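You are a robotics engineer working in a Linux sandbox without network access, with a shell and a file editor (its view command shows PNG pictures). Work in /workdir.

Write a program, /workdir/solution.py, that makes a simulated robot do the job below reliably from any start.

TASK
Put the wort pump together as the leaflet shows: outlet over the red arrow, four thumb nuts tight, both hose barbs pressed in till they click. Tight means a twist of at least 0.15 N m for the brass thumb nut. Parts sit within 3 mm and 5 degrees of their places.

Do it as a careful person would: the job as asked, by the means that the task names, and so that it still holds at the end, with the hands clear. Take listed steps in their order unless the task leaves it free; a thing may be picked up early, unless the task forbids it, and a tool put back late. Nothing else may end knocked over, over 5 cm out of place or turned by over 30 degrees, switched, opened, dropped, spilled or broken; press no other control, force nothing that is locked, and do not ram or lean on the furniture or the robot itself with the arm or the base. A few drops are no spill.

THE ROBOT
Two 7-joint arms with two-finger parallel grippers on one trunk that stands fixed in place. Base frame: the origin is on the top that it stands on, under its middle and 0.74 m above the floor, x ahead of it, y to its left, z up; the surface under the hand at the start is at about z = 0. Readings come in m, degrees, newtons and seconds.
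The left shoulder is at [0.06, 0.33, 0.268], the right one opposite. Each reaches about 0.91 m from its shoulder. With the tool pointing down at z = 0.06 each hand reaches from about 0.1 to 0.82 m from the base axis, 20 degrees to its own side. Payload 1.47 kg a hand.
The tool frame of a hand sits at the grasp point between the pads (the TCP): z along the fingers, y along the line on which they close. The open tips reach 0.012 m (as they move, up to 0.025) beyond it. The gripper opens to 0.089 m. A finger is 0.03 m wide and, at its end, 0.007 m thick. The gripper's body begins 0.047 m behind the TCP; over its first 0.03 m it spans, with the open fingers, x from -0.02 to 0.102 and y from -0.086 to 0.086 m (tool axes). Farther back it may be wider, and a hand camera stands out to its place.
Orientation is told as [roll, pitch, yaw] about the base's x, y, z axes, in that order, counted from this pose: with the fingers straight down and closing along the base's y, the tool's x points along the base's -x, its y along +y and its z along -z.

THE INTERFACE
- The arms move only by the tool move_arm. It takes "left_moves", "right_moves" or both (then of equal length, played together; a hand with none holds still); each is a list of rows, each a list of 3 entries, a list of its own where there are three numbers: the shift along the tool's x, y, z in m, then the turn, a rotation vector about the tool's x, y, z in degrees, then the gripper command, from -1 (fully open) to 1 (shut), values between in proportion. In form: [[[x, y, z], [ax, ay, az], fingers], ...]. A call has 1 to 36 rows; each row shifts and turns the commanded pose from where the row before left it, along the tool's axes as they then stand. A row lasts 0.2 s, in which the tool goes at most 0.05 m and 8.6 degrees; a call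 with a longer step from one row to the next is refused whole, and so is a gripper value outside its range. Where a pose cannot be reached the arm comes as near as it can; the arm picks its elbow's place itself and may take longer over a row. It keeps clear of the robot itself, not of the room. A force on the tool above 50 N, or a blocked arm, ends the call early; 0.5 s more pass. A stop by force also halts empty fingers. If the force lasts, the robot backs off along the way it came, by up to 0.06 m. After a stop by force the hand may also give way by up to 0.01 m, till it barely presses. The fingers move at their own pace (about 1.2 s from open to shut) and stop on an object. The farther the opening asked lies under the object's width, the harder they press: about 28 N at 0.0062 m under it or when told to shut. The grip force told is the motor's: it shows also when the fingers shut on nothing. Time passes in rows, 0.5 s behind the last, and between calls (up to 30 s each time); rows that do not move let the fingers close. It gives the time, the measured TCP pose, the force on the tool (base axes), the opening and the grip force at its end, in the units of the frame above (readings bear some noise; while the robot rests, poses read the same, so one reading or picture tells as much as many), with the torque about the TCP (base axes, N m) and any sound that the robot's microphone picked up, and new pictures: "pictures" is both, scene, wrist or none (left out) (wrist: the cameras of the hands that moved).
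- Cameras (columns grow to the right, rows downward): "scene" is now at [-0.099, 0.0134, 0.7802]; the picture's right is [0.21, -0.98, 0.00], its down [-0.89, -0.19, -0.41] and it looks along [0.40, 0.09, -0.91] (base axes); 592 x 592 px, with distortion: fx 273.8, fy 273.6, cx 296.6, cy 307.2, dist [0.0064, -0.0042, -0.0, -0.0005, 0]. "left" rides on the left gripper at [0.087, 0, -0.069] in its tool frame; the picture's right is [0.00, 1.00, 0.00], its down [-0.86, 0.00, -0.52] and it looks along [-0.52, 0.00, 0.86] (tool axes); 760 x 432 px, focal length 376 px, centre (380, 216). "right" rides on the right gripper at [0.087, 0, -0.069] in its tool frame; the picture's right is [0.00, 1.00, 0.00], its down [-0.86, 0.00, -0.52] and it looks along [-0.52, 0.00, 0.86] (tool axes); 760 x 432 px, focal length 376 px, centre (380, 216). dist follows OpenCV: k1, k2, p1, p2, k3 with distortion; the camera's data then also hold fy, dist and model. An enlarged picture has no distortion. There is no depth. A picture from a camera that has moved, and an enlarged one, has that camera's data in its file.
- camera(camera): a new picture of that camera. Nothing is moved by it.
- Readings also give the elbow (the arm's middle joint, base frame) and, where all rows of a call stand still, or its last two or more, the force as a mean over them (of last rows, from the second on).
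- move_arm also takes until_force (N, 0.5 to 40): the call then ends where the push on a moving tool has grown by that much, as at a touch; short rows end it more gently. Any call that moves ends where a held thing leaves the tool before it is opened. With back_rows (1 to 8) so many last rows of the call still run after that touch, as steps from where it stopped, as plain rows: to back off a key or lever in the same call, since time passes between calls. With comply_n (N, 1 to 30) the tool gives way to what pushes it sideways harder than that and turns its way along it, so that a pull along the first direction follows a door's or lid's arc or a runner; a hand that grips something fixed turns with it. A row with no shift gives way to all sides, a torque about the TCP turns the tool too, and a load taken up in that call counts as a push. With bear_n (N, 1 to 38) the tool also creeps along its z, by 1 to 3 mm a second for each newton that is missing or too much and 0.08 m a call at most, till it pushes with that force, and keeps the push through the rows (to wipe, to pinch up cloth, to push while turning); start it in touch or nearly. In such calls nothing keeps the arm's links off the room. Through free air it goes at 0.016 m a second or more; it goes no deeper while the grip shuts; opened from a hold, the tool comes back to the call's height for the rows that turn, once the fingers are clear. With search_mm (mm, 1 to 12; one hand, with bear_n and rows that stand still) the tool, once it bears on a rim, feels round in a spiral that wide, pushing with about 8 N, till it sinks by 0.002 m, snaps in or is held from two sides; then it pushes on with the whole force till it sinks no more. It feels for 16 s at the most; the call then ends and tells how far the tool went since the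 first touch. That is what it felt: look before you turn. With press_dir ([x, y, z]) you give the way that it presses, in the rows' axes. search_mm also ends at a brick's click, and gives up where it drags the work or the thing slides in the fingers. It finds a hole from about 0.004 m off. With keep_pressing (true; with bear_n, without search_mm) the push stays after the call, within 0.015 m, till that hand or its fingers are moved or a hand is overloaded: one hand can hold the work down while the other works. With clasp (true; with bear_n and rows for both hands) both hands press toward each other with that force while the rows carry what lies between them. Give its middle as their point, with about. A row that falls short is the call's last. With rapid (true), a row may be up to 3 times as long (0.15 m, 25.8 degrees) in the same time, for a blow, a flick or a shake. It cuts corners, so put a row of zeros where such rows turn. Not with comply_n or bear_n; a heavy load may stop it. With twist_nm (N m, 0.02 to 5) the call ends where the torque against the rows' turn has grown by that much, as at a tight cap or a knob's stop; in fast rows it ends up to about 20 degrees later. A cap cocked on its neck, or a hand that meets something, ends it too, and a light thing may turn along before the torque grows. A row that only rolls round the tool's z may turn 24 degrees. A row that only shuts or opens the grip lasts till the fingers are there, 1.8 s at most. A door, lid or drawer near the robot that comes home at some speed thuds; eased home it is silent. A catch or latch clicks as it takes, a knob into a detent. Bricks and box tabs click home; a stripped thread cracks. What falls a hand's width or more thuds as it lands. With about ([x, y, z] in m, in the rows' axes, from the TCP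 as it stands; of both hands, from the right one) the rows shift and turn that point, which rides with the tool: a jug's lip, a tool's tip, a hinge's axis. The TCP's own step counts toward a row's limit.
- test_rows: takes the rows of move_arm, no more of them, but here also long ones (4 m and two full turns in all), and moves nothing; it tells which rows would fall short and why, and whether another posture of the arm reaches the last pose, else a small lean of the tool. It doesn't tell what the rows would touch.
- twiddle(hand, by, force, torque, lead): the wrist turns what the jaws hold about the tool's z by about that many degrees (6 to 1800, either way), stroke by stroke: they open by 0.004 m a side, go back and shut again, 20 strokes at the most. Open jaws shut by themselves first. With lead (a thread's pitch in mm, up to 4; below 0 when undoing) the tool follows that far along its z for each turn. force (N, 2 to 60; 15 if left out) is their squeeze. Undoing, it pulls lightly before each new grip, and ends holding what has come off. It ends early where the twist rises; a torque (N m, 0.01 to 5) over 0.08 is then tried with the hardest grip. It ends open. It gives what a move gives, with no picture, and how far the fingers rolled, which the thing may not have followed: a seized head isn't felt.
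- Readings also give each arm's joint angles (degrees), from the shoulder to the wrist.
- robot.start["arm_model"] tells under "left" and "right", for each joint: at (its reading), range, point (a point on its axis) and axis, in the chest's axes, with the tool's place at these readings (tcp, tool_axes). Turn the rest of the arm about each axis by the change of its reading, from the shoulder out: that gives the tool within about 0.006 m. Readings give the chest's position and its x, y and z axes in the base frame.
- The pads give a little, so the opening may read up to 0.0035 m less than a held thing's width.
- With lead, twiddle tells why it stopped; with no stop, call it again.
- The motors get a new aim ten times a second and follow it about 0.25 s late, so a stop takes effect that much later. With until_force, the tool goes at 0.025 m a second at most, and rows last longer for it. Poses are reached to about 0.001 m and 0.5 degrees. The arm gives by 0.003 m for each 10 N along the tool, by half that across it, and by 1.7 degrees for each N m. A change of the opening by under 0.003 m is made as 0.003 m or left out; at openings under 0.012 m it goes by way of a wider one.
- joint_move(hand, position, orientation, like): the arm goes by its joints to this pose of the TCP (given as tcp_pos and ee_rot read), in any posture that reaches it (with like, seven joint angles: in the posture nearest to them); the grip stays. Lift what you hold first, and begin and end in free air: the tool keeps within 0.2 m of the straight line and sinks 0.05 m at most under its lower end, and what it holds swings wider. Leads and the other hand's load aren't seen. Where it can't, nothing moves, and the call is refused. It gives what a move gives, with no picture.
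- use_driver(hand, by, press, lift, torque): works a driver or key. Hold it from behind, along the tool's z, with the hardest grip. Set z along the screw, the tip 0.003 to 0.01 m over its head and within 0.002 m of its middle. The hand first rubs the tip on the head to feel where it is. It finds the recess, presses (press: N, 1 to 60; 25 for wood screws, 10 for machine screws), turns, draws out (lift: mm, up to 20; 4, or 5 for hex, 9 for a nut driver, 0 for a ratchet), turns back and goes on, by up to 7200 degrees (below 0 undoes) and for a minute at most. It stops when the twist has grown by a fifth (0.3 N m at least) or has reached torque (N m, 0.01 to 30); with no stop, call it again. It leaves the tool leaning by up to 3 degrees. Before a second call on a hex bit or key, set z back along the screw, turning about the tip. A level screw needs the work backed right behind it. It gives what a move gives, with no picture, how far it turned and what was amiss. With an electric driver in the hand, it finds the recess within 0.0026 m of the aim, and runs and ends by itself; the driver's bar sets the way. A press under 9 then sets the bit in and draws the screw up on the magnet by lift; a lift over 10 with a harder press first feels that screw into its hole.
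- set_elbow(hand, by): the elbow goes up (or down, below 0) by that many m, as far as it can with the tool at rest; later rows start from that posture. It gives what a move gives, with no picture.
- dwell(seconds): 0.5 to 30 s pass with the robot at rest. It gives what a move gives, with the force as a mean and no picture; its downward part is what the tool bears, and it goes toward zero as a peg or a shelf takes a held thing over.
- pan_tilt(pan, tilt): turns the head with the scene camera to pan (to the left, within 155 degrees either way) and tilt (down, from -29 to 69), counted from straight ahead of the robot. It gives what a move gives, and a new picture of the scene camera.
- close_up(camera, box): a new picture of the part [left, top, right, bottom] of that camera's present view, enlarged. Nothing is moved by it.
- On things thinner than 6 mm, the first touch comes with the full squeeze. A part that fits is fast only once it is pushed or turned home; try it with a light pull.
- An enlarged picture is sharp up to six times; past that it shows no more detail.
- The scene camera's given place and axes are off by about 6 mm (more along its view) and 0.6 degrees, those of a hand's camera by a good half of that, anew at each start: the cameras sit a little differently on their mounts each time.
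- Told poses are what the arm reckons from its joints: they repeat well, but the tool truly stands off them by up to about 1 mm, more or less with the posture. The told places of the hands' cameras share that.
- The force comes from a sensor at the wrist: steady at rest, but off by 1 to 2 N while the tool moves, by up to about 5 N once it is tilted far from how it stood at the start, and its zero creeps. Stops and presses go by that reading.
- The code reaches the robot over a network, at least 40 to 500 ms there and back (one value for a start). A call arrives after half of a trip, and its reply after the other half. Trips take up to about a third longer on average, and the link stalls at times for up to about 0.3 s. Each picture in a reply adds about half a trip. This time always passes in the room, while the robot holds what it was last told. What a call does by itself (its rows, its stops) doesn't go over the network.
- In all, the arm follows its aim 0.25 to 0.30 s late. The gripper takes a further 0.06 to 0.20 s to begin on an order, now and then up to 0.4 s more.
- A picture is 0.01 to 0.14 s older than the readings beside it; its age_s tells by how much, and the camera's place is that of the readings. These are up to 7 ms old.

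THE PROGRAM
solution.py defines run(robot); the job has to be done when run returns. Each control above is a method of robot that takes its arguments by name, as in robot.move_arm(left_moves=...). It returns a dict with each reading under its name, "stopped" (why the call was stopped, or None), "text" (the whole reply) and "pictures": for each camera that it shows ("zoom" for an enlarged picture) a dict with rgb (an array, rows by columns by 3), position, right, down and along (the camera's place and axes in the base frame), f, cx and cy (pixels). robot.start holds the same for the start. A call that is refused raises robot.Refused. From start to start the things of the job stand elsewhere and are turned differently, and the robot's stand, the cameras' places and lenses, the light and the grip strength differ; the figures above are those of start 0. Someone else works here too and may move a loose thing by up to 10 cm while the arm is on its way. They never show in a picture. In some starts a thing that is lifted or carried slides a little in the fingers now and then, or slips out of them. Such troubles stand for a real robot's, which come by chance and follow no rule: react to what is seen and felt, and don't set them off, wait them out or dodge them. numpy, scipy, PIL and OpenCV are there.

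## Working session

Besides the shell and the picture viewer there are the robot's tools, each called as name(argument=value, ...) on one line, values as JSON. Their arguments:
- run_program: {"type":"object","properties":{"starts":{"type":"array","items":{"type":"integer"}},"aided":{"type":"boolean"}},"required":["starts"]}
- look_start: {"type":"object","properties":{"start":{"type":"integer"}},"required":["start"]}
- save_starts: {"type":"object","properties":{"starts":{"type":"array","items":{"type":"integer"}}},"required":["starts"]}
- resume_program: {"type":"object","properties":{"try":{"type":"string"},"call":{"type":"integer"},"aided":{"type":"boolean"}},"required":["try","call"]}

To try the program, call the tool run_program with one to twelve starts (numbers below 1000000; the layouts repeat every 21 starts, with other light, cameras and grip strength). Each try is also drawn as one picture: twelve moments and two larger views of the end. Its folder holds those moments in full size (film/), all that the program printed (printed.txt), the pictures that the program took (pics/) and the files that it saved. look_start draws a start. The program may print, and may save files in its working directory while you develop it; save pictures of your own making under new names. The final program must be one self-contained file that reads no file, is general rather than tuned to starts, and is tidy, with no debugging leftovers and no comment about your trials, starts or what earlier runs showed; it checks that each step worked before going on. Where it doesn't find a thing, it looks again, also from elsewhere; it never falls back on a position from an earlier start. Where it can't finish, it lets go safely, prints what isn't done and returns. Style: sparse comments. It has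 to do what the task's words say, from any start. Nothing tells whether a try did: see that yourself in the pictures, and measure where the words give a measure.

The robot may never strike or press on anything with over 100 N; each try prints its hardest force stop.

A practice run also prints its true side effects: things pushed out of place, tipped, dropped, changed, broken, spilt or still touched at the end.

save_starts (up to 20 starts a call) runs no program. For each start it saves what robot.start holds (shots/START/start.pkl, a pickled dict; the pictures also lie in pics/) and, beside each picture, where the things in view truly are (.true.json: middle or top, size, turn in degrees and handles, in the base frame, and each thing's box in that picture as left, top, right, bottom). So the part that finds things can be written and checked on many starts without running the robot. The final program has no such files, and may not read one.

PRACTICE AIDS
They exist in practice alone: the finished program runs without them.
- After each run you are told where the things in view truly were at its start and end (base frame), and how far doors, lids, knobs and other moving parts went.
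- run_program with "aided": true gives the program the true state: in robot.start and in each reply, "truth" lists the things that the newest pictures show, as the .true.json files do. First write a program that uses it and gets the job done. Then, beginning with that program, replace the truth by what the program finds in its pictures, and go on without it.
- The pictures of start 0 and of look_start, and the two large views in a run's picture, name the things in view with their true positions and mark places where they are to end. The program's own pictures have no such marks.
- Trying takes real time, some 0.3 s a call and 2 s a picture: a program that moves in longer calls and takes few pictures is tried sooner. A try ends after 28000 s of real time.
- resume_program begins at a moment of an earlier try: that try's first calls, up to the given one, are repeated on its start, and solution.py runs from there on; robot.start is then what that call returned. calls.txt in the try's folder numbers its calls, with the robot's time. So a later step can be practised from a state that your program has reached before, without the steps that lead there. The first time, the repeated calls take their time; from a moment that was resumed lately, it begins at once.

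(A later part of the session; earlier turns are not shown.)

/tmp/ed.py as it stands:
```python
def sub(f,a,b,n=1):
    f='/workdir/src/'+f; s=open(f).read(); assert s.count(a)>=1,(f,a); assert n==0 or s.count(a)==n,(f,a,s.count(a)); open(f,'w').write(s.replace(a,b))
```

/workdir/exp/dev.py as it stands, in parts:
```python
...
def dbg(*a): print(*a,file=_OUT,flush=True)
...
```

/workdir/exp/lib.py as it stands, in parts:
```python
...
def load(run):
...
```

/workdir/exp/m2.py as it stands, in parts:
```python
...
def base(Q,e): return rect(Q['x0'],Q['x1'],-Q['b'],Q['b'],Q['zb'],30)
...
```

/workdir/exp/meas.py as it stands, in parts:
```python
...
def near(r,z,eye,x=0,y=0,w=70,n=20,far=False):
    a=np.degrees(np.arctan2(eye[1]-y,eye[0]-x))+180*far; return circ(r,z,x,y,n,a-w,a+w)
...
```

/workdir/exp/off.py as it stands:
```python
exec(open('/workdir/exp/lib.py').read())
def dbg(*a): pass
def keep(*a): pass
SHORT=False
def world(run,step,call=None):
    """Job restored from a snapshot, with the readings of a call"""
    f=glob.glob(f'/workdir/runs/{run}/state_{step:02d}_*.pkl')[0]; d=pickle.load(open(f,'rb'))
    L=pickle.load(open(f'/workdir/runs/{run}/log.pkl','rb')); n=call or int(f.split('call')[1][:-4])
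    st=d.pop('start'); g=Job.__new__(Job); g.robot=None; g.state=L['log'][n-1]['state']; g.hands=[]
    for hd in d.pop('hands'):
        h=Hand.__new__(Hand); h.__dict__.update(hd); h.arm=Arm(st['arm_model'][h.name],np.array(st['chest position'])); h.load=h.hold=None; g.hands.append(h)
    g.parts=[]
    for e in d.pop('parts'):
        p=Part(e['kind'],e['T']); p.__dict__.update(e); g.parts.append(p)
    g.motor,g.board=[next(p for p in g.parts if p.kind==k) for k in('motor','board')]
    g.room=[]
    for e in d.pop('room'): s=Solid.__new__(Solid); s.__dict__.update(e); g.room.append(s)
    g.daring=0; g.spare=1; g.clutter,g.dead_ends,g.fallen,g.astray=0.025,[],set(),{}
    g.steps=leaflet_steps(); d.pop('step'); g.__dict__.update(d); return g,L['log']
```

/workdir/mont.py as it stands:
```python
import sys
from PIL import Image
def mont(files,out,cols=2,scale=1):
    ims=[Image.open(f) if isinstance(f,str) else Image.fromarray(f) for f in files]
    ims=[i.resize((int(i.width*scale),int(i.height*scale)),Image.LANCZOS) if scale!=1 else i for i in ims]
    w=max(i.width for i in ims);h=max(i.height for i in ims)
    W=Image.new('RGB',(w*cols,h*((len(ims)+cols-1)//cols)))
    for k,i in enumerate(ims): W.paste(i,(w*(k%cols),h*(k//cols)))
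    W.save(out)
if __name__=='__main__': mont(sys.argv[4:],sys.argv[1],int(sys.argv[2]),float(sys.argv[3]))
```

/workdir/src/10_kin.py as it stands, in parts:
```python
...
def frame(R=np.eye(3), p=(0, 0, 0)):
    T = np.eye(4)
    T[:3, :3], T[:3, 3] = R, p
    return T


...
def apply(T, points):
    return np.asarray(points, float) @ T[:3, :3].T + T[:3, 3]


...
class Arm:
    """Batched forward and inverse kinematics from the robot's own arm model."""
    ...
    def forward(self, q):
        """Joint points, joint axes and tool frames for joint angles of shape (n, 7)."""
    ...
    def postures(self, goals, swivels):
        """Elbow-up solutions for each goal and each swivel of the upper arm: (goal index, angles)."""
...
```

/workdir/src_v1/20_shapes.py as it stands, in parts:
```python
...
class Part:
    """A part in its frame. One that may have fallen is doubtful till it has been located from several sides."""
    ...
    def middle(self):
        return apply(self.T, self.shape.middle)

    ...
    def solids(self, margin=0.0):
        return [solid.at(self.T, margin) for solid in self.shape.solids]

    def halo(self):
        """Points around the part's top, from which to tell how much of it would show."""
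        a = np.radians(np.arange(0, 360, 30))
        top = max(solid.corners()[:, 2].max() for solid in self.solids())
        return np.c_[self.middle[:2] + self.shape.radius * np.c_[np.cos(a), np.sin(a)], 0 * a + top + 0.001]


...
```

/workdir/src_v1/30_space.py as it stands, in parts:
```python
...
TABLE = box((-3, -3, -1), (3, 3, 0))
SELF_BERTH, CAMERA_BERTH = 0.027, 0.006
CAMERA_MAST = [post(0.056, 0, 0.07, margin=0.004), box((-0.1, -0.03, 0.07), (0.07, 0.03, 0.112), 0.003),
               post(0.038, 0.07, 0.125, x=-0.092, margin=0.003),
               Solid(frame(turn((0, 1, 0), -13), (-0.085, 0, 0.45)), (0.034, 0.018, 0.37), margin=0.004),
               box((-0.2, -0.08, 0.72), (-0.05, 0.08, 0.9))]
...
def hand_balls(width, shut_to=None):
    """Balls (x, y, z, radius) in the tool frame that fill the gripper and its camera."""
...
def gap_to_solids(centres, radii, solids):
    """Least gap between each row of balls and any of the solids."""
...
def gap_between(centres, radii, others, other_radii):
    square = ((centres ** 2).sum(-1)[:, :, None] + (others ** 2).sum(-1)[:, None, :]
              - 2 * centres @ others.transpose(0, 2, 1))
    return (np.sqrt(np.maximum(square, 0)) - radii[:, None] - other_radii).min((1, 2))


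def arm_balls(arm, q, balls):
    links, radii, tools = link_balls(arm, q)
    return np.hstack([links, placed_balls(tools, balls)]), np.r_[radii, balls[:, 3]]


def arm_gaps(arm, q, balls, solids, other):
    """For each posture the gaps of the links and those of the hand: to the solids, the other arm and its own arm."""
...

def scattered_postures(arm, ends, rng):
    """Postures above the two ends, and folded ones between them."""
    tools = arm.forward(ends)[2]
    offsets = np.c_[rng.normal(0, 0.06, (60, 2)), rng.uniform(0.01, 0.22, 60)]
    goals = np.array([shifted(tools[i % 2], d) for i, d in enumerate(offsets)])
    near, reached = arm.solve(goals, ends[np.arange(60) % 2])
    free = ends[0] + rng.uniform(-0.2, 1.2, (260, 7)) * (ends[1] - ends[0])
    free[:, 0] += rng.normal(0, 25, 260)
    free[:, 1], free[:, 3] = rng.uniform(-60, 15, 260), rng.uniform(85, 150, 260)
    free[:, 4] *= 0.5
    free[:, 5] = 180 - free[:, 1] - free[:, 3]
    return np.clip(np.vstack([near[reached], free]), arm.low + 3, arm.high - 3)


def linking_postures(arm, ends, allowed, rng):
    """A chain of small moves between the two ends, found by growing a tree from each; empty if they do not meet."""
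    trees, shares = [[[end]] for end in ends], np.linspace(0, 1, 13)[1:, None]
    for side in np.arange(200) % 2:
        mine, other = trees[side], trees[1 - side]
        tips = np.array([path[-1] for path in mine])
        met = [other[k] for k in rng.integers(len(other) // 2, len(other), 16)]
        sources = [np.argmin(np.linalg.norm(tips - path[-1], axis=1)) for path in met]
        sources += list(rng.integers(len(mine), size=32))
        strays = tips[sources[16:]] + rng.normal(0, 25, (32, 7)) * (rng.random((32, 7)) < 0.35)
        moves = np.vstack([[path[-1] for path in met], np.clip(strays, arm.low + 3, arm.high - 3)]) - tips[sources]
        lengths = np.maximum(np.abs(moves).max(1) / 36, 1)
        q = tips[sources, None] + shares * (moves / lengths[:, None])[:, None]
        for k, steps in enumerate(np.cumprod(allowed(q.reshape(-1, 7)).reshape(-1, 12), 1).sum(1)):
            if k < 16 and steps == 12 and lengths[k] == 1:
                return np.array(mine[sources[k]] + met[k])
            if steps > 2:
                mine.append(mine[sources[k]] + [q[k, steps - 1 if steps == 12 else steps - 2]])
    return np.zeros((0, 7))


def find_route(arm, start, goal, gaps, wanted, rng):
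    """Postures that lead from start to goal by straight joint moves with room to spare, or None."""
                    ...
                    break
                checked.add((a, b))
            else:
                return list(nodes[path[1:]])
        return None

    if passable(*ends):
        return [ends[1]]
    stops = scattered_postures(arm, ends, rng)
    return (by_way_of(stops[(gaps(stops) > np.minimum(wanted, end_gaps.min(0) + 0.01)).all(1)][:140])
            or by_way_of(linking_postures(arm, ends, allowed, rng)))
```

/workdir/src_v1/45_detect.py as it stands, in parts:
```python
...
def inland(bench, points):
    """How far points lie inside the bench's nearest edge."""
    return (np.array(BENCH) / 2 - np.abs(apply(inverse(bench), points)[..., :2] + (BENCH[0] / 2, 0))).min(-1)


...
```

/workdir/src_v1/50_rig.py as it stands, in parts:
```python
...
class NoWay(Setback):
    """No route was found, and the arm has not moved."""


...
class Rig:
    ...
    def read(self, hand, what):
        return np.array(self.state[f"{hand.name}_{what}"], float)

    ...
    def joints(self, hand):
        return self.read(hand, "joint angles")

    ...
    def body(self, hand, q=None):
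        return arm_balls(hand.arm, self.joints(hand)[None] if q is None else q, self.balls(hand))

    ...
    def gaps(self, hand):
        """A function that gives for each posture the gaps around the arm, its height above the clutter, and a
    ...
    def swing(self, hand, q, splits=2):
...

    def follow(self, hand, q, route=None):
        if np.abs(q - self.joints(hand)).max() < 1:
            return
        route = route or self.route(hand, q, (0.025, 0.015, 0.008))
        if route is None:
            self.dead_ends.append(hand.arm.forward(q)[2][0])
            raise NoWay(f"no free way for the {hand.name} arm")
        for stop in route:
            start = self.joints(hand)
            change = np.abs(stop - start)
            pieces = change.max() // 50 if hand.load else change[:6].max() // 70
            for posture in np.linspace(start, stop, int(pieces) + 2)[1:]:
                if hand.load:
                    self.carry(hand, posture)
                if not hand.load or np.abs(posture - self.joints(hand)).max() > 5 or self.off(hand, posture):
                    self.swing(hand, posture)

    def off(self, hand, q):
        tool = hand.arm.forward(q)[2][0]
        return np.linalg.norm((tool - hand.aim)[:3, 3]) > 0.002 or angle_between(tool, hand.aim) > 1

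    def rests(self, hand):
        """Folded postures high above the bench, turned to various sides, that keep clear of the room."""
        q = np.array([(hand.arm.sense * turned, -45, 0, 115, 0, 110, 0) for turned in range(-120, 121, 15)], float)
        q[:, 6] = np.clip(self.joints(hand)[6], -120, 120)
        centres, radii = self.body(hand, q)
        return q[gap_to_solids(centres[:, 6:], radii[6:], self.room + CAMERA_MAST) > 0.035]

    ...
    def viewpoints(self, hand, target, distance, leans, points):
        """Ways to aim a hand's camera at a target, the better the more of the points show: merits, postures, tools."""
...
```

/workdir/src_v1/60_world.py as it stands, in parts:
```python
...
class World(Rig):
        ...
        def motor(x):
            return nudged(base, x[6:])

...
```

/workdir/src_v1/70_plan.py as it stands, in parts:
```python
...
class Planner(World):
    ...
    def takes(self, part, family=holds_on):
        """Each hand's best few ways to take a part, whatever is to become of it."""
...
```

```bash
cd /workdir; cat > /tmp/t32.py <<'E'
exec(open('/workdir/exp/lib.py').read())
import glob,pickle
rows=[]
for f in sorted(glob.glob('/workdir/runs/0[34][0-9]_*/log.pkl')):
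    if int(f.split('/')[-2][:3])<33: continue
    try: L=pickle.load(open(f,'rb'))
    except Exception: continue
    st=L['start']; log=L['log']
    if 'arm_model' not in st: continue
    arms={h:Arm(st['arm_model'][h],np.array(st['chest position'])) for h in('left','right')}
    for i,e in enumerate(log):
        if e['control']=='joint_move' and i:
            h=e['kw']['hand']; q0=np.array(log[i-1]['state'][h+'_joint angles']); q1=np.array(e['state'][h+'_joint angles']); like=np.array(e['kw']['like'])
            Q=np.linspace(q0,like,25); P=arms[h].forward(Q)[2][:,:3,3]; d=P[-1]-P[0]
            t=np.clip((P-P[0])@d/max(d@d,1e-9),0,1); bulge=np.linalg.norm(P-P[0]-t[:,None]*d,axis=1).max(); sink=min(P[0,2],P[-1,2])-P[:,2].min()
            P2=arms[h].forward(np.linspace(q0,q1,25))[2][:,:3,3]; apart=np.linalg.norm(P[:,None]-P2,axis=2).min(0).max()
            b=hand_balls(e['state'][h+'_width']); o='left' if h=='right' else 'right'
            other=arm_balls(arms[o],np.array(e['state'][o+'_joint angles'])[None],hand_balls(e['state'][o+'_width']))
            lg,hg=arm_gaps(arms[h],Q,b,[TABLE],other)
            rows.append((f.split('/')[-2],i+1,h,np.abs(q1-like).max(),apart*1000,np.abs(like-q0).max(),bulge*1000,sink*1000,*(lg.min(0)[1:]*1000),*(hg.min(0)[2:]*1000),np.r_[like-arms[h].low,arms[h].high-like].min(),bool(e['state'].get('stopped'))))
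pickle.dump(rows,open('/tmp/rows.pkl','wb'))
A=np.array([r[3:] for r in rows],float)
print(len(A)); print('dev apart dq bulge sink | link-other link-self hand-other hand-self slack')
for r in sorted(rows,key=lambda r:-r[4])[:30]: print(r[0],r[1],r[2],np.round(r[3:13]).astype(int),r[13])
print('bulge pct',np.percentile(A[:,3],[50,90,99,100]).round(),'sink',np.percentile(A[:,4],[50,90,99,100]).round(), 'apart',np.percentile(A[:,1],[50,90,99,99.9]).round(1))
for lo,hi in((0,40),(40,80),(80,120),(120,150),(150,170),(170,400)):
    m=(A[:,3]>=lo)&(A[:,3]<hi); print('bulge',lo,m.sum(),np.percentile(A[m,1],[50,95,100]).round(1) if m.any() else '')
for lo,hi in((0,10),(10,20),(20,30),(30,40),(40,50),(50,400)):
    m=(A[:,4]>=lo)&(A[:,4]<hi); print('sink',lo,m.sum(),np.percentile(A[m,1],[50,95,100]).round(1) if m.any() else '')
E
python /tmp/t32.py; grep -h REFUSED runs/0{38,40,42}_*/out.txt | cut -c1-150 | sort | uniq -c | sort -rn | head
```

```text
6201
dev apart dq bulge sink | link-other link-self hand-other hand-self slack
042_start259 96 left [172 399  58 173   0 429 108 304 143  42] False
042_start231 30 left [185 375  44  15   0 385 291 331 155  53] False
042_start231 32 left [153 327  55  62   0 459 263 267 183  59] False
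042_start231 41 left [160 280  36  55   0 459 210 348 229  50] False
042_start259 178 left [138 263  40  30   0 251 236 170 201  33] False
042_start244 148 left [175 254  34  29   0 467 149 332 178  36] False
042_start244 130 right [157 243  69 203   0 113 267  42 289  44] False
038_start159 660 left [127 194  52 140   0 131 194  97 138  47] False
042_start259 132 left [151 191  63  78   0 247 140 172 151  40] False
042_start259 91 right [ 55 176  65 182   0 208 407 120 402  52] True
042_start231 52 right [ 87 151  38  55   0 421 292 347 334  64] False
042_start227 55 left [ 48 138  69 174   0  99 272 101 343  49] False
038_start159 625 right [ 61  86  39  92   0 457 338 324 239  53] False
042_start231 31 left [154  78 166 322   0 338 253 295 147  35] False
042_start244 63 left [154  70  42  61   0 261 324 202 188  52] False
042_start227 57 left [ 71  60  45  66   0 339 297 167 326  41] False
042_start259 188 right [ 54  59  61 224   0 385 326 317 156  53] False
038_start159 572 right [ 18  36  66 126   0 353 250 291 270  46] False
038_start159 599 left [ 49  29  63  49   0 432 383 532 408  55] False
038_start159 593 left [ 35  27  26  33   0 340 320 156 346  43] False
038_start159 573 right [ 18  24  38  61   0 371 256 237 236  60] False
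038_start159 1062 left [ 27  24 112  36   0 250 329 210 189  61] False
042_start222 154 left [ 36  19  36  22   0 441 281 314 212  43] False
042_start222 62 left [ 54  17  58  43   0 327 282 241 157  44] False
038_start159 731 left [ 29  16  19   9   0 280 301 141 182  32] False
042_start222 75 left [  8  15  67  74   0 198 272 195 240  60] False
042_start240 78 left [  6  15  46  93   0 266 448 395 420  35] False
042_start231 56 right [  6  14  61 290   0 165 277  54 323  49] False
042_start259 133 left [ 14  11  49  47   0 424 253 257 205  58] False
042_start244 151 left [ 10  10  58  51  18 423 239 234 279  49] False
bulge pct [  9.  61. 123. 322.] sink [  0.   0.   7. 192.] apart [  0.8   1.6   5.  233. ]
bulge 0 5013 [  0.7   1.7 375. ]
bulge 40 840 [  1.    4.2 327.1]
bulge 80 266 [ 1.1  3.6 85.7]
bulge 120 65 [  1.1   5.2 193.8]
bulge 150 6 [1.6 5.8 6.3]
bulge 170 11 [ 59.4 321.1 399.4]
sink 0 6166 [  0.8   2.2 399.4]
sink 10 26 [ 1.   2.7 10.2]
sink 20 7 [1.1 4.7 5.7]
sink 30 1 [1.8 1.8 1.8]
sink 40 0 
sink 50 1 [1.4 1.4 1.4]
     51    REFUSED joint_move it found no way there; nothing moved
```

```bash
cd /workdir; cat > /tmp/t33.py <<'E'
exec(open('/workdir/exp/lib.py').read())
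import pickle
np.set_printoptions(linewidth=220,suppress=True)
rows=pickle.load(open('/tmp/rows.pkl','rb'))
for r in sorted([r for r in rows if r[4]>15],key=lambda r:r[:2]):
    L=pickle.load(open(f'/workdir/runs/{r[0]}/log.pkl','rb')); log=L['log']; e=log[r[1]-1]; h=r[2]
    print(r[0][4:],r[1],h[0],'b%d'%r[6],np.round(log[r[1]-2]['state'][h+'_joint angles']).astype(int),np.round(e['kw']['like']).astype(int),np.round(e['state'][h+'_joint angles']).astype(int),np.round(e['kw']['position'],2))
a=Arm(L['start']['arm_model']['left'],np.array(L['start']['chest position'])); print(a.low,a.high)
E
python /tmp/t33.py; sed -n 60,149p src/10_kin.py
```

```text
start159 572 r b126 [145  -3   9 130 -38  46  89] [ 96 -70  74 116 -13  60 100] [100 -54  78 115 -31  66 113] [-0.41 -0.29  0.42]
start159 573 r b60 [100 -54  78 115 -31  66 113] [ 72 -56  40 117 -16  80  94] [ 91 -45  36 115 -31  86 107] [-0.07 -0.05  0.53]
start159 593 l b32 [ 55 -59   1 118  12  52 -22] [ 55 -73  16 100  38  49 -28] [ 78 -66  21 102   3  41  -6] [-0.14  0.19  0.85]
start159 599 l b49 [116 -35  33  82  36  29   2] [ 53 -61  14  64  22  64  -3] [ 81 -50  34  63 -27  65  20] [-0.18  0.3   0.94]
start159 625 r b92 [112 -27  48  85  -5  77  92] [ 91 -63   9 106 -19 106  93] [152 -54   9 101 -45 133 131] [ 0.09 -0.2   0.6 ]
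start159 660 l b139 [ 52 -33   3 149 -14  67 106] [105 -69   4  98 -40  84 113] [-22 -49 -20  94  75 115  42] [0.16 0.25 0.77]
start159 731 l b8 [105 -52  16 116 -11  95 146] [ 96 -67  -3 116   5 104 143] [ 66 -66  -2 114  19 109 121] [0.04 0.2  0.53]
start159 1062 l b35 [ 29 -17   3 113   1  84  87] [ 63 -55 -13 111   3 108 -25] [ 36 -51  -7 110  14 111 -43] [0.19 0.21 0.51]
start222 62 l b42 [ 15 -45   0 115   0 110  85] [ 73 -72  18 122 -10  95  28] [127 -57  13 118 -37 114  65] [0.05 0.17 0.53]
start222 75 l b74 [131  12   6 125 -20  64 -30] [113 -56  37 119  -5  74  24] [121 -51  35 119 -13  75  30] [-0.25  0.2   0.51]
start222 154 l b22 [102 -55  38 116  -6  82 -19] [ 66 -73  18 112  14  96 -55] [102 -62  20 112 -10  94 -27] [-0.05  0.17  0.57]
start227 55 l b174 [ 57   2  -4 132  -9  21  16] [ 70 -67 -50 104   6  42   0] [ 44 -39 -55 101  55  59 -29] [0.5  0.44 0.68]
start227 57 l b65 [ 86 -56 -27 112  44  55 -33] [131 -75   0 124  31  50 -36] [ 59 -69  -9 118  86 104 -63] [-0.11  0.24  0.73]
start231 30 l b15 [  0 -45   0 115   0 110 118] [ 41 -63   4 124  -4  92  73] [ 85 -35  -8 103 154 -93 -77] [0.21 0.19 0.49]
start231 31 l b321 [ 85 -35  -8 103 154 -93 -77] [ 81 -81   8 134  -8  73  29] [ 111  -47   11  108  145  -81 -121] [0.08 0.14 0.55]
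start231 32 l b61 [ 111  -47   11  108  145  -81 -121] [113 -52  22 122  91 -31 -95] [   9   42  175  118   65  -79 -111] [-0.07  0.08  0.76]
start231 41 l b55 [148 -20  23 139 -32  52 122] [120 -56  21 116 -13  63 125] [137 -18  32  76 138 -83 -35] [-0.2   0.16  0.64]
start231 52 r b55 [ 72 -29  61 109   6  50 -42] [ 46 -52  85  71  20  50 -43] [  4 -19 172  68 -56  62  -9] [-0.6  -0.15  0.53]
start244 63 l b61 [117 -35  31 103 -25  96 154] [ 76 -63   0 105  -5 115 123] [-79 -55  -4  92  30 160  -4] [0.11 0.24 0.56]
start244 130 r b202 [ 68  -3  -3 131 -32  52 101] [ 85 -72   7 106  -5  35  92] [110 -32  39  51 116 -74 -65] [-0.   -0.25  0.89]
start244 148 l b29 [136 -38  29 149 -63  56 125] [139 -72  47 145 -67  69 114] [115 -47  70 128 107 -78 -47] [-0.19  0.28  0.58]
start259 91 r b182 [ 39   1  -6  89  16  33 -86] [ 77 -64  -1  83   6  33 -87] [ 22 -11  -8  88  43  47 -92] [ 0.05 -0.39  1.  ]
start259 96 l b172 [136 -24  23 159 -61  44 128] [124 -74  18 101 -28  62  90] [-30 -38 -35 100 144 149  48] [-0.04  0.34  0.83]
start259 132 l b77 [ 60 -33   3 159 -29  52  95] [ 89 -74  17 141 -25  55  32] [ 118  -37   19  116  125  -75 -116] [0.03 0.07 0.56]
start259 178 l b30 [  61  -43    3  133    3   66 -130] [  90  -83    6  139   -6   56 -107] [  45  -58    1  110 -143  -68   32] [0.04 0.12 0.59]
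start259 188 r b223 [   0  -45    0  115    0  110 -116] [ 61 -63  18  61   7  62 -65] [ 89 -48  45  59 -47  72 -44] [-0.19 -0.38  0.95]
[-175. -116. -175.   -3. -175.  -95. -175.] [175. 118. 175. 181. 175. 178. 175.]
def inverse(T):
    return frame(T[:3, :3].T, -T[:3, :3].T @ T[:3, 3])


def angle_between(A, B):
    return float(np.degrees(np.arccos(np.clip((np.trace(A[:3, :3].T @ B[:3, :3]) - 1) / 2, -1, 1))))


def tool_axes(yaw, lean=0.0):
    """Fingers down; a positive lean lifts the camera's side of the hand."""
    return yawed(yaw) @ FINGERS_DOWN @ turn((0, 1, 0), lean)


def tip_reach(width):
    """How far the finger tips stand out beyond the TCP at this opening."""
    return float(np.sqrt(0.055 ** 2 - (width / 2 - 0.0085) ** 2) - 0.0295)


# ---------------------------------------------------------------- kinematics

class Arm:
    """Batched forward and inverse kinematics from the robot's own arm model."""

    def __init__(self, model, chest):
        self.at = np.array(model["at"], float)
        self.low, self.high = np.array(model["range"], float).T
        self.points = np.array(model["point"], float) + chest
        self.axes = unit(model["axis"])
        u, _, vt = np.linalg.svd(np.array(model["tool_axes"], float).T)
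        self.tool = frame(u @ vt, np.array(model["tcp"]) + chest)
        self.base = self.points[0] * [1, 1, 0]
        self.sense = np.sign(self.axes[0, 2])
        self.cross = np.array([np.cross(np.eye(3), a) for a in self.axes])

    def forward(self, q):
        """Joint points, joint axes and tool frames for joint angles of shape (n, 7)."""
        delta = np.radians(np.atleast_2d(q) - self.at)
        n = len(delta)
        R, t = np.tile(np.eye(3), (n, 1, 1)), np.zeros((n, 3))
        points, axes = np.empty((n, 7, 3)), np.empty((n, 7, 3))
        for i, K in enumerate(self.cross):
            points[:, i], axes[:, i] = R @ self.points[i] + t, R @ self.axes[i]
            a = delta[:, i, None, None]
            R = R @ (np.eye(3) + np.sin(a) * K + (1 - np.cos(a)) * (K @ K))
            t = points[:, i] - R @ self.points[i]
        T = np.tile(np.eye(4), (n, 1, 1))
        T[:, :3, :3], T[:, :3, 3] = R @ self.tool[:3, :3], R @ self.tool[:3, 3] + t
        return points, axes, T

    def solve(self, goals, q, locked=None, rounds=25):
        """Joint angles near q for each goal frame, and which of them reach it."""
        q = np.array(q, float)
        live = np.arange(len(q))
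        reached = np.zeros(len(q), bool)
        for _ in range(rounds):
            points, axes, T = self.forward(q[live])
            spin = Rotation.from_matrix(goals[live, :3, :3] @ T[:, :3, :3].transpose(0, 2, 1)).as_rotvec()
            error = np.hstack([goals[live, :3, 3] - T[:, :3, 3], 0.3 * spin])
            size = np.linalg.norm(error, axis=1)
            J = np.concatenate([np.cross(axes, T[:, None, :3, 3] - points), 0.3 * axes], 2)
            if locked is not None:
                J[:, locked] = 0
            damping = (1e-5 + 0.05 * size ** 2)[:, None, None] * np.eye(6)
            step = np.degrees(J @ np.linalg.solve(J.transpose(0, 2, 1) @ J + damping, error[..., None]))[..., 0]
            step *= np.minimum(1, 25 / (np.abs(step).max(1, keepdims=True) + 1e-9))
            q[live] = np.clip(q[live] + step, self.low + 1, self.high - 1)
            reached[live] = size < 3e-4
            live = live[size >= 3e-4]
            if not len(live):
                break
        return q, reached

    def postures(self, goals, swivels):
        """Elbow-up solutions for each goal and each swivel of the upper arm: (goal index, angles)."""
        index = np.repeat(np.arange(len(goals)), len(swivels))
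        goals = np.asarray(goals)[index]
        wrist = goals[:, :3, 3] - 0.247 * goals[:, :3, 2] - self.base
        reach = np.hypot(wrist[:, 0], wrist[:, 1])
        q = np.zeros((len(goals), 7))
        q[:, 2] = np.tile(swivels, len(goals) // len(swivels))
        q[:, 0] = self.sense * np.degrees(np.arctan2(wrist[:, 1], wrist[:, 0])) - 0.8 * q[:, 2]
        q[:, 1] = np.interp(reach, (0.2, 0.45, 0.7), (-35, 5, 55))
        q[:, 3] = np.interp(reach, (0.2, 0.45, 0.7), (160, 125, 55))
        q[:, 5] = 180 - q[:, 3] - q[:, 1]
        q = np.clip(q, self.low + 1, self.high - 1)
        _, axes, T = self.forward(q)
        sine = (np.cross(T[:, :3, 1], goals[:, :3, 1]) * axes[:, 6]).sum(1)
        q[:, 6] = np.degrees(np.arctan2(sine, (T[:, :3, 1] * goals[:, :3, 1]).sum(1)))
        q, reached = self.solve(goals, q, locked=2)
        return index[reached], q[reached]
```

```bash
cd /workdir; cat > /tmp/t34.py <<'E'
exec(open('/workdir/exp/lib.py').read())
import pickle,functools
np.set_printoptions(linewidth=220,suppress=True)
rows=pickle.load(open('/tmp/rows.pkl','rb'))
@functools.cache
def LL(r): return pickle.load(open(f'/workdir/runs/{r}/log.pkl','rb'))
D=[]
for r in rows:
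    L=LL(r[0]); e=L['log'][r[1]-1]; h=r[2]; a=Arm(L['start']['arm_model'][h],np.array(L['start']['chest position']))
    q=np.array(e['kw']['like']); P,_,T=a.forward(q); got=np.array(e['state'][h+'_joint angles']); Pg=a.forward(got)[0]
    D.append([*q,r[3],r[4],r[6],*(P[0,3]*(1,np.sign(a.base[1]),1)),*got,*(Pg[0,3]*(1,np.sign(a.base[1]),1)),r[13]])
D=np.array(D); D=D[D[:,-1]==0]; pickle.dump(D,open('/tmp/D.pkl','wb'))
ok=D[:,9]<150
for lo in range(-85,-25,5):
    m=ok&(D[:,1]>=lo)&(D[:,1]<lo+5)
    if m.any(): print('j2',lo,m.sum(),'dev',np.percentile(D[m,7],[50,90,100]).round(),'apart',np.percentile(D[m,8],[50,90,100]).round())
m=ok&(D[:,1]>=-50); print('rest',m.sum(),np.percentile(D[m,7],[50,99,100]).round(),np.percentile(D[m,8],[50,99,100]).round())
m=ok&(D[:,1]<-50)
for d in D[m][np.argsort(-D[m,7])]: print(d[:7].round().astype(int),'dev %d'%d[7],d[10:13].round(2),'->',d[20:23].round(2))
print('j3 range',np.percentile(np.abs(D[:,2]),[90,99,100]))
E
python /tmp/t34.py | head -90
```

```text
j2 -85 3 dev [  5. 112. 138.] apart [  2. 211. 263.]
j2 -80 3 dev [ 6. 58. 71.] apart [ 9. 50. 60.]
j2 -75 9 dev [ 35. 156. 175.] apart [ 17. 203. 254.]
j2 -70 24 dev [  3.  16. 127.] apart [  1.  14. 194.]
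j2 -65 42 dev [  2.   9. 185.] apart [  1.   9. 375.]
j2 -60 109 dev [  2.   5. 160.] apart [  1.   3. 280.]
j2 -55 151 dev [  2.   5. 153.] apart [  1.   2. 327.]
j2 -50 192 dev [2. 4. 7.] apart [1. 2. 4.]
j2 -45 1335 dev [1. 4. 6.] apart [1. 2. 7.]
j2 -40 230 dev [2. 4. 8.] apart [1. 2. 6.]
j2 -35 244 dev [1. 3. 6.] apart [1. 1. 6.]
j2 -30 263 dev [1. 3. 6.] apart [1. 1. 8.]
rest 5842 [ 2. 12. 24.] [ 1.  4. 15.]
[ 41 -63   4 124  -4  92  73] dev 184 [-0.12  0.48  0.45] -> [0.06 0.46 0.54]
[139 -72  47 145 -67  69 114] dev 174 [0.24 0.53 0.39] -> [0.1  0.53 0.48]
[120 -56  21 116 -13  63 125] dev 160 [0.15 0.53 0.47] -> [0.07 0.38 0.56]
[ 76 -63   0 105  -5 115 123] dev 154 [0.   0.56 0.45] -> [0.01 0.12 0.48]
[113 -52  22 122  91 -31 -95] dev 153 [0.12 0.52 0.49] -> [0.21 0.3  0.52]
[ 89 -74  17 141 -25  55  32] dev 150 [0.04 0.6  0.4 ] -> [0.11 0.46 0.53]
[  90  -83    6  139   -6   56 -107] dev 138 [0.05 0.61 0.36] -> [-0.1   0.49  0.47]
[105 -69   4  98 -40  84 113] dev 126 [0.12 0.58 0.42] -> [-0.12  0.27  0.5 ]
[ 46 -52  85  71  20  50 -43] dev 87 [-0.14  0.46  0.45] -> [-0.09  0.33  0.53]
[131 -75   0 124  31  50 -36] dev 71 [0.24 0.53 0.39] -> [-0.06  0.55  0.42]
[ 91 -63   9 106 -19 106  93] dev 61 [0.06 0.57 0.45] -> [0.24 0.43 0.48]
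[ 73 -72  18 122 -10  95  28] dev 54 [-0.03  0.58  0.41] -> [0.18 0.51 0.47]
[ 53 -61  14  64  22  64  -3] dev 49 [-0.09  0.51  0.46] -> [-0.    0.52  0.49]
[ 66 -73  18 112  14  96 -55] dev 35 [-0.06  0.57  0.4 ] -> [0.09 0.56 0.45]
[ 55 -73  16 100  38  49 -28] dev 35 [-0.1   0.54  0.4 ] -> [-0.01  0.57  0.43]
[109 -54  51 129  52 -31   8] dev 29 [0.09 0.55 0.47] -> [0.12 0.44 0.54]
[ 96 -67  -3 116   5 104 143] dev 29 [0.09 0.58 0.43] -> [-0.04  0.56  0.43]
[ 63 -55 -13 111   3 108 -25] dev 26 [-0.03  0.52  0.48] -> [-0.09  0.45  0.49]
[ 72 -56  40 117 -16  80  94] dev 18 [-0.04  0.53  0.46] -> [0.03 0.51 0.51]
[ 96 -70  74 116 -13  60 100] dev 18 [0.04 0.6  0.38] -> [0.05 0.57 0.45]
[117 -52  22 123  76 -31 -79] dev 13 [0.13 0.52 0.49] -> [0.17 0.48 0.5 ]
[112 -58  31 121 -41  43  75] dev 10 [0.12 0.55 0.46] -> [0.14 0.52 0.48]
[ 97 -67  15 131 -58  62 119] dev 9 [0.08 0.58 0.43] -> [0.12 0.56 0.44]
[ 93 -61  39 117   3  82 -27] dev 9 [0.04 0.57 0.45] -> [0.07 0.55 0.47]
[113 -56  37 119  -5  74  24] dev 8 [0.12 0.54 0.47] -> [0.14 0.52 0.49]
[151 -53   1 127   2 106 137] dev 7 [0.24 0.43 0.49] -> [0.22 0.46 0.48]
[102 -58   0 124  -8 114 155] dev 7 [0.1  0.55 0.47] -> [0.07 0.55 0.46]
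[172 -50   4 143 -18  88 113] dev 7 [0.25 0.36 0.5 ] -> [0.25 0.39 0.49]
[ 86 -56   4 127 -20 114 170] dev 7 [0.04 0.54 0.48] -> [0.01 0.54 0.47]
[147 -51   0 147  -4  84 141] dev 6 [0.22 0.44 0.49] -> [0.21 0.46 0.49]
[ 84 -77 -13 127 -18  91 128] dev 6 [0.05 0.6  0.39] -> [0.02 0.6  0.39]
[ 66 -66   4 126 -15 120 137] dev 6 [-0.04  0.55  0.44] -> [-0.07  0.54  0.43]
[ 68 -59   0  85   0 154 114] dev 6 [-0.03  0.54  0.46] -> [-0.04  0.53  0.46]
[ 91 -66   0 140 -18  83 147] dev 5 [0.06 0.58 0.43] -> [0.04 0.58 0.43]
[116 -58   3 146  -4  91 127] dev 5 [0.15 0.53 0.47] -> [0.13 0.54 0.47]
[ 91 -51   1 132   2  99 128] dev 5 [0.06 0.52 0.49] -> [0.04 0.52 0.49]
[ 81 -52   2 128   0 104 132] dev 5 [0.03 0.53 0.49] -> [0.01 0.52 0.49]
[162 -50  15 158 -26  87 116] dev 5 [0.24 0.4  0.49] -> [0.24 0.42 0.49]
[141 -61 -37 172 -46  74 125] dev 5 [0.26 0.45 0.44] -> [0.24 0.47 0.46]
[124 -52   0 150   3  82 130] dev 5 [0.17 0.49 0.49] -> [0.15 0.51 0.49]
[123 -58   2 127   7  82  92] dev 5 [0.18 0.52 0.47] -> [0.16 0.53 0.47]
[105 -50  31  93 -32 102 165] dev 5 [0.08 0.53 0.49] -> [0.07 0.54 0.48]
[133 -53 -16 150   5 100  42] dev 5 [0.21 0.47 0.49] -> [0.19 0.48 0.49]
[ 97 -58   2 127   7  82 117] dev 5 [0.08 0.55 0.47] -> [0.06 0.55 0.47]
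[ 65 -60  12  90  -2 102  74] dev 5 [-0.05  0.53  0.46] -> [-0.03  0.54  0.46]
[102 -51   6 105 -30 125 123] dev 5 [0.09 0.52 0.49] -> [0.08 0.52 0.49]
[ 86 -81   0 115  10 110 120] dev 5 [0.04 0.61 0.37] -> [0.01 0.61 0.37]
[ 74 -58   9 115 -29 104 103] dev 4 [-0.01  0.54  0.47] -> [-0.03  0.54  0.46]
[139 -52   8 161  -6  80 130] dev 4 [0.2  0.47 0.49] -> [0.19 0.48 0.49]
[110 -50   9 165 -32  91 160] dev 4 [0.12 0.51 0.5 ] -> [0.1  0.52 0.49]
[ 47 -55   0  97   0 137 107] dev 4 [-0.08  0.48  0.48] -> [-0.1   0.47  0.48]
[114 -59 -18 178 -46  62  97] dev 4 [0.17 0.53 0.46] -> [0.15 0.54 0.46]
[108 -54  -8 165  -1  66 158] dev 4 [0.13 0.52 0.48] -> [0.11 0.53 0.48]
[ 68 -59  -1 108   0 131  76] dev 4 [-0.02  0.54  0.46] -> [-0.04  0.53  0.46]
[ 32 -58   0 103   0 135 118] dev 4 [-0.13  0.45  0.47] -> [-0.14  0.43  0.47]
[ 48 -54   1 113   0 120 112] dev 4 [-0.08  0.48  0.48] -> [-0.09  0.47  0.48]
[ 87 -71 -35 164 -28  98  18] dev 4 [0.08 0.59 0.41] -> [0.06 0.59 0.42]
[104 -55  10 149   1  86 116] dev 4 [0.1  0.54 0.48] -> [0.08 0.54 0.48]
[ 51 -55   3 117   0 118 116] dev 4 [-0.07  0.49  0.48] -> [-0.09  0.48  0.48]
[ 87 -71 -35 164 -28  98  18] dev 4 [0.08 0.59 0.41] -> [0.06 0.59 0.42]
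[103 -52  26 136  -1  97 129] dev 4 [0.08 0.53 0.48] -> [0.07 0.54 0.48]
[128 -61  -7 173 -32  73 106] dev 4 [0.21 0.51 0.45] -> [0.19 0.52 0.45]
[129 -53  -1 166 -12  72 117] dev 4 [0.19 0.49 0.49] -> [0.17 0.5  0.49]
[ 45 -51   0 116   0 116 114] dev 4 [-0.08  0.47  0.49] -> [-0.09  0.46  0.49]
[105 -52   8 158 -61 115 156] dev 4 [0.1  0.53 0.49] -> [0.09 0.53 0.49]
[ 59 -64 -35 165 -21  66 137] dev 4 [-0.04  0.56  0.43] -> [-0.05  0.54  0.45]
[108 -53   6 142  -4  91  68] dev 4 [0.12 0.52 0.49] -> [0.1  0.53 0.49]
[ 89 -57   0 164   0  73 149] dev 4 [0.06 0.55 0.47] -> [0.04 0.55 0.47]
[134 -69 -18 153 -16  95 -39] dev 4 [0.25 0.5  0.42] -> [0.23 0.52 0.42]
[165 -73   5 156   5  97   2] dev 4 [0.31 0.4  0.4 ] -> [0.31 0.42 0.4 ]
[  -1  -57   18  137   34  100 -134] dev 4 [-0.16  0.31  0.47] -> [-0.16  0.33  0.47]
[ 83 -54  25 122   1 114 118] dev 4 [0.01 0.53 0.48] -> [-0.    0.53  0.47]
[ 94 -62 -34 160 -24  92  23] dev 3 [0.11 0.56 0.44] -> [0.09 0.56 0.46]
[153 -51   0 161   0  70  48] dev 3 [0.23 0.42 0.49] -> [0.23 0.43 0.49]
[ 95 -59 -13  63  34 161 149] dev 3 [0.09 0.55 0.46] -> [0.08 0.55 0.46]
[ 48 -53   0 149   0  84 153] dev 3 [-0.07  0.48  0.49] -> [-0.09  0.47  0.49]
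[ 51 -72   0 163   0  89 127] dev 3 [-0.11  0.53  0.41] -> [-0.12  0.52  0.41]Traceback (most recent call last):
  File "/tmp/t34.py", line 19, in <module>
    for d in D[m][np.argsort(-D[m,7])]: print(d[:7].round().astype(int),'dev %d'%d[7],d[10:13].round(2),'->',d[20:23].round(2))
                                        ~~~~~^^^^^^^^^^^^^^^^^^^^^^^^^^^^^^^^^^^^^^^^^^^^^^^^^^^^^^^^^^^^^^^^^^^^^^^^^^^^^^^^^^
BrokenPipeError: [Errno 32] Broken pipe
```

```bash
cd /workdir
cp -r src src_before_v2; cat > /tmp/e1.py <<'E'
exec(open('/tmp/ed.py').read())
sub('30_space.py','''SELF_BERTH, CAMERA_BERTH = 0.027, 0.006
''','''SELF_BERTH, CAMERA_BERTH = 0.027, 0.006
# joint_move may choose another way than the one asked if the upper arm leans farther back, or the tool swings wider
LEAN_BACK, WIDEST_SWING = -50, 0.1
''')
sub('30_space.py','''def scattered_postures(arm, ends, rng):''','''def tamed(arm, q):
    return np.clip(q, np.r_[arm.low[0] + 3, LEAN_BACK, arm.low[2:] + 3], arm.high - 3)


def stages(arm, start, goal, least):
    """Postures that split a joint move into at least so many pieces, none of which swings the tool wide."""
    for count in range(least, least + 8):
        q = np.linspace(start, goal, 2 * count + 1)
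        tips = arm.forward(q)[2][:, :3, 3]
        if np.linalg.norm(tips[1::2] - (tips[:-1:2] + tips[2::2]) / 2, axis=1).max() < WIDEST_SWING:
            break
    return q[2::2]


def scattered_postures(arm, ends, rng):''')
sub('30_space.py','''rng.uniform(-60, 15, 260)''','''rng.uniform(LEAN_BACK, 15, 260)''')
sub('30_space.py','''    return np.clip(np.vstack([near[reached], free]), arm.low + 3, arm.high - 3)''','''    return tamed(arm, np.vstack([near[reached], free]))''')
sub('30_space.py','''np.clip(strays, arm.low + 3, arm.high - 3)]) - tips[sources]''','''tamed(arm, strays)]) - tips[sources]''')
E
python /tmp/e1.py; cat exp/lib.py | head -12; cat > /tmp/t35.py <<'E'
exec(open('/workdir/exp/off.py').read())
import sys,time
run=sys.argv[1]; g,L=world(run,0)
for h in g.hands: h.opening=0.032; g.state=dict(g.state); g.state[h.name+'_width']=0.032
rng=np.random.default_rng(1); probs=[]
def setq(h,q): g.state[h.name+'_joint angles']=list(q); h.aim=h.arm.forward(q)[2][0]
t0=time.time(); res={-50:[],-113:[]}
while time.time()-t0<float(sys.argv[2]):
    a,r=rng.uniform(0,2*np.pi),rng.uniform(0.075,0.15); p=np.array([r*np.cos(a)-0.02,r*np.sin(a),0]); part=Part('nut',frame(p=p))
    if inland(g.bench,p)<0.03 or gap_to_solids(part.middle[None,None],np.array([0.012]),g.solids())[0]<0.003: continue
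    for h in g.hands: R=g.rests(h); setq(h,R[np.argmin(np.abs(R[:,0]))])
    if rng.random()<0.5:
        ways=g.takes(part)
        if not ways: continue
        w=ways[rng.integers(len(ways))]; h,q=w.hand,w.postures[0]; tag='take'
    else:
        h=g.hands[rng.integers(2)]; m,Q,_=g.viewpoints(h,part.middle,0.16,(-15,0,15,50),part.halo())
        if not len(m): continue
        q=Q[np.argmax(m+rng.uniform(0,0.8,len(m)))]; tag='view'
    m,Q,_=g.viewpoints(h,apply(g.motor.T,(0,0,0.11)),0.17,(10,25),g.motor.halo()); q2=Q[np.argmax(m)]
    setq(h,q); o=g.other(h); R=g.rests(o); c,rr=g.body(h,np.linspace(q,q2,6)); B,orr=g.body(o,R)
    setq(o,R[np.argmax([min(gap_between(c,rr,b[None,5:],orr[5:]).min(),0.33) for b in B]-1e-4*np.abs(R[:,0]))])
    out=[]
    for lb in res:
        LEAN_BACK=lb; t=time.time(); got=None
        for room in (0.025,0.015,0.008):
            route=find_route(h.arm,q,q2,g.gaps(h),room,np.random.default_rng(5))
            if route: got=room; break
        out.append((got,len(route) if route else 0,round(min(x[1] for x in route)) if route else 0,round(time.time()-t,1)))
        if route and len(route)==1: break
    print(tag,h.name[0],p[:2].round(2),q.round().astype(int),out,flush=True)
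E
export OMP_NUM_THREADS=1 OPENBLAS_NUM_THREADS=1; (python /tmp/t35.py 042_start259 400 > /tmp/a.txt 2>&1 &) ; python /tmp/t35.py 042_start231 400 > /tmp/b.txt 2>&1; sleep 20; cat /tmp/a.txt /tmp/b.txt
```

```text
import pickle,time,sys,glob,json,os
sys.path.insert(0,'/workdir')
from mont import mont
from PIL import Image
for _f in sorted(glob.glob('/workdir/src/[1-9]*.py')): exec(compile(open(_f).read(),_f,'exec'))
NAME={'pump motor':'motor','pump housing':'housing','thrust washer':'washer','impeller':'impeller','housing seal':'seal','pump cover':'cover','stud sleeve':'sleeve','brass thumb nut':'nut','blue hose barb':'blue barb','red hose barb':'red barb','ceramic shaft':'shaft'}
def load(run):
    L=pickle.load(open(f'/workdir/runs/{run}/log.pkl','rb'))
    for i,e in enumerate(L['log']):
        for k,p in e.get('pics',{}).items():
            p['file']=None
    files=sorted(f for f in glob.glob(f'/workdir/runs/{run}/pics/*.png') if not os.path.basename(f).startswith('000_')); files.sort(key=lambda f:int(os.path.basename(f).split('_')[0]))
take r [-0.17 -0.01] [138  -5   0 149 -42  38 112] [(0.025, 6, -32, 24.5), (0.025, 6, -36, 13.1)]
view r [-0.06  0.1 ] [152  49 -35  84  -8  90 136] [(None, 0, 0, 74.1), (None, 0, 0, 74.9)]
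take r [-0.1   0.02] [145  59 -35  71  10 109 154] [(0.025, 4, -41, 17.7), (0.025, 5, -40, 11.6)]
take l [-0.03  0.13] [123 -31   0 167 -10  54 -35] [(0.025, 3, -50, 22.5), (0.025, 4, -55, 6.3)]
view l [-0.17  0.01] [134   1   0 145 -26  36 111] [(0.015, 5, -50, 49.2), (0.025, 4, -90, 15.4)]
take r [-0.07 -0.12] [130 -23   0 161  -9  52 151] [(0.025, 4, -47, 17.1), (0.025, 3, -43, 6.1)]
view r [0.1  0.07] [ 81  13   0 126   6  55  16] [(0.025, 2, -3, 0.2), (0.025, 2, 4, 0.1)]
take r [-0.05 -0.08] [148  -6   0 156 -41  59 149] [(0.025, 6, -36, 10.8), (0.025, 6, -36, 7.9)]
view r [-0.09  0.04] [ 91   2   0 125  15  62  53] [(0.025, 2, -10, 0.2), (0.025, 2, -8, 0.2)]
take l [-0.02  0.09] [ 108  -34    0  170    0   43 -117] [(0.025, 3, -50, 0.9), (0.025, 3, -58, 1.0)]
view r [-0.03  0.13] [ 72  29  35 108 -22  64  -2] [(0.015, 2, -15, 25.4), (0.015, 4, -15, 32.4)]
take r [-0.17 -0.01] [103  -6  35 149 -37  36 108] [(None, 0, 0, 71.2), (0.008, 8, -67, 60.0)]
view r [ 0.03 -0.09] [  49   -2    0  153   37   72 -157] [(0.025, 2, -7, 0.3), (0.025, 2, -9, 0.3)]
take l [-0.13 -0.02] [150  24   0 124 -48  74 152] [(0.025, 4, -46, 8.9), (0.025, 4, -72, 12.2)]
view r [-0.03  0.14] [  59   21   35  123    4   43 -106] [(0.025, 2, -17, 0.4), (0.025, 2, -16, 0.3)]
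take l [-0.11  0.02] [153  21   0 130 -46  74 154] [(0.025, 5, -48, 9.0), (0.025, 5, -42, 8.6)]
take r [-0.05 -0.14] [  75  -45   35  171   41   61 -134] [(0.025, 3, -42, 2.2), (0.025, 3, -53, 2.5)]
view r [0.01 0.12] [ 55  17  35 128   7  43  69] [(0.025, 2, -3, 0.3), (0.025, 2, -3, 0.2)]
take l [ 0.02 -0.08] [ 64  19  35 118 -14  64   2] [(0.025, 2, -30, 0.3), (0.025, 2, -30, 0.2)]
take r [0.03 0.09] [ 50  18  35 121  11  59  47] [(0.025, 2, -18, 0.2), (0.025, 2, -18, 0.2)]
view l [-0.09  0.04] [132 -23   0 163 -24  37 -89] [(0.025, 4, -50, 13.2), (0.025, 3, -63, 2.8)]
take r [-0.02  0.09] [  81   27    0  110   31   74 -147] [(0.025, 3, -10, 0.5), (0.025, 2, -22, 0.3)]
take l [0.05 0.07] [  71  -39    0  176   37   44 -106] [(0.025, 2, -31, 0.2), (0.025, 2, -31, 0.2)]
view l [-0.08 -0.09] [ 87   4   0 122  17  59  63] [(0.025, 2, -36, 0.3), (0.025, 2, -44, 0.5)]
view r [-0.14 -0.08] [ 97 -16  35 159  16  35  12] [(None, 0, 0, 74.5), (None, 0, 0, 73.9)]
view l [-0.11 -0.01] [135 -12   0 147 -21  47 -76] [(0.015, 4, -41, 36.3), (0.025, 3, -78, 14.7)]
```

```bash
cd /workdir; cp src_before_v2/30_space.py src/30_space.py; cat > /tmp/e1.py <<'E'
exec(open('/tmp/ed.py').read())
sub('30_space.py','''SELF_BERTH, CAMERA_BERTH = 0.027, 0.006
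''','''SELF_BERTH, CAMERA_BERTH = 0.027, 0.006
# joint_move may choose a way of its own where the upper arm leans farther back, or the tool swings wider, than this
LEAN_BACK, WIDEST_SWING = -50, 0.1
''')
sub('30_space.py','''def scattered_postures(arm, ends, rng):''','''def stages(arm, start, goal, least):
    """Postures that split a joint move into at least so many pieces, none of which swings the tool wide."""
    for count in range(least, least + 8):
        q = np.linspace(start, goal, 2 * count + 1)
        tips = arm.forward(q)[2][:, :3, 3]
        if np.linalg.norm(tips[1::2] - (tips[:-1:2] + tips[2::2]) / 2, axis=1).max() < WIDEST_SWING:
            break
    return q[2::2]


def scattered_postures(arm, ends, limits, rng):''')
sub('30_space.py','''    return np.clip(np.vstack([near[reached], free]), arm.low + 3, arm.high - 3)''','''    return np.clip(np.vstack([near[reached], free]), *limits)''')
sub('30_space.py','''rng.uniform(-60, 15, 260)''','''rng.uniform(max(limits[0][1], -60), 15, 260)''')
sub('30_space.py','''def linking_postures(arm, ends, allowed, rng):''','''def linking_postures(ends, allowed, limits, rng):''')
sub('30_space.py','''np.clip(strays, arm.low + 3, arm.high - 3)]) - tips[sources]''','''np.clip(strays, *limits)]) - tips[sources]''')
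sub('30_space.py','''    stops = scattered_postures(arm, ends, rng)
''','''    limits = arm.low + 3, arm.high - 3
    if wanted > 0.01:
        limits[0][1] = LEAN_BACK
    stops = scattered_postures(arm, ends, limits, rng)
''')
sub('30_space.py','''linking_postures(arm, ends, allowed, rng)))''','''linking_postures(ends, allowed, limits, rng)))''')
sub('50_rig.py','''    """No route was found, and the arm has not moved."""''','''    """No route was found for an arm."""''')
sub('50_rig.py','''    def follow(self, hand, q, route=None):
''','''    def follow(self, hand, q, route=None, detours=2):
        """Go along a route to a posture, and look for a new route where the arm has strayed from it."""
''')
sub('50_rig.py','''            for posture in np.linspace(start, stop, int(pieces) + 2)[1:]:
''','''            for posture in stages(hand.arm, start, stop, int(pieces) + 1):
''')
sub('50_rig.py','''self.off(hand, posture):
                    self.swing(hand, posture)
''','''self.off(hand, posture):
                    self.swing(hand, posture)
                if detours and np.abs(posture - self.joints(hand)).max() > 20 and not np.allclose(posture, q):
                    dbg("STRAYED", posture.round(), self.joints(hand))
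                    return self.follow(hand, q, detours=detours - 1)
''')
E
python /tmp/e1.py; diff -r src_before_v2 src; python final.py /tmp/final_v2.py; python build.py e8 800 '[99]'
```

```text
diff -r src_before_v2/30_space.py src/30_space.py
8a9,10
> # joint_move may choose a way of its own where the upper arm leans farther back, or the tool swings wider, than this
> LEAN_BACK, WIDEST_SWING = -50, 0.1
102c104,114
< def scattered_postures(arm, ends, rng):
---
> def stages(arm, start, goal, least):
>     """Postures that split a joint move into at least so many pieces, none of which swings the tool wide."""
>     for count in range(least, least + 8):
>         q = np.linspace(start, goal, 2 * count + 1)
>         tips = arm.forward(q)[2][:, :3, 3]
>         if np.linalg.norm(tips[1::2] - (tips[:-1:2] + tips[2::2]) / 2, axis=1).max() < WIDEST_SWING:
>             break
>     return q[2::2]
> 
> 
> def scattered_postures(arm, ends, limits, rng):
110c122
<     free[:, 1], free[:, 3] = rng.uniform(-60, 15, 260), rng.uniform(85, 150, 260)
---
>     free[:, 1], free[:, 3] = rng.uniform(max(limits[0][1], -60), 15, 260), rng.uniform(85, 150, 260)
113c125
<     return np.clip(np.vstack([near[reached], free]), arm.low + 3, arm.high - 3)
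---
>     return np.clip(np.vstack([near[reached], free]), *limits)
116c128
< def linking_postures(arm, ends, allowed, rng):
---
> def linking_postures(ends, allowed, limits, rng):
126c138
<         moves = np.vstack([[path[-1] for path in met], np.clip(strays, arm.low + 3, arm.high - 3)]) - tips[sources]
---
>         moves = np.vstack([[path[-1] for path in met], np.clip(strays, *limits)]) - tips[sources]
172c184,187
<     stops = scattered_postures(arm, ends, rng)
---
>     limits = arm.low + 3, arm.high - 3
>     if wanted > 0.01:
>         limits[0][1] = LEAN_BACK
>     stops = scattered_postures(arm, ends, limits, rng)
174c189
<             or by_way_of(linking_postures(arm, ends, allowed, rng)))
---
>             or by_way_of(linking_postures(ends, allowed, limits, rng)))
diff -r src_before_v2/50_rig.py src/50_rig.py
14c14
<     """No route was found, and the arm has not moved."""
---
>     """No route was found for an arm."""
234c234,235
<     def follow(self, hand, q, route=None):
---
>     def follow(self, hand, q, route=None, detours=2):
>         """Go along a route to a posture, and look for a new route where the arm has strayed from it."""
245c246
<             for posture in np.linspace(start, stop, int(pieces) + 2)[1:]:
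---
>             for posture in stages(hand.arm, start, stop, int(pieces) + 1):
249a251,253
>                 if detours and np.abs(posture - self.joints(hand)).max() > 20 and not np.allclose(posture, q):
>                     dbg("STRAYED", posture.round(), self.joints(hand))
>                     return self.follow(hand, q, detours=detours - 1)
unused top []
unused attrs set()
2733 lines
```

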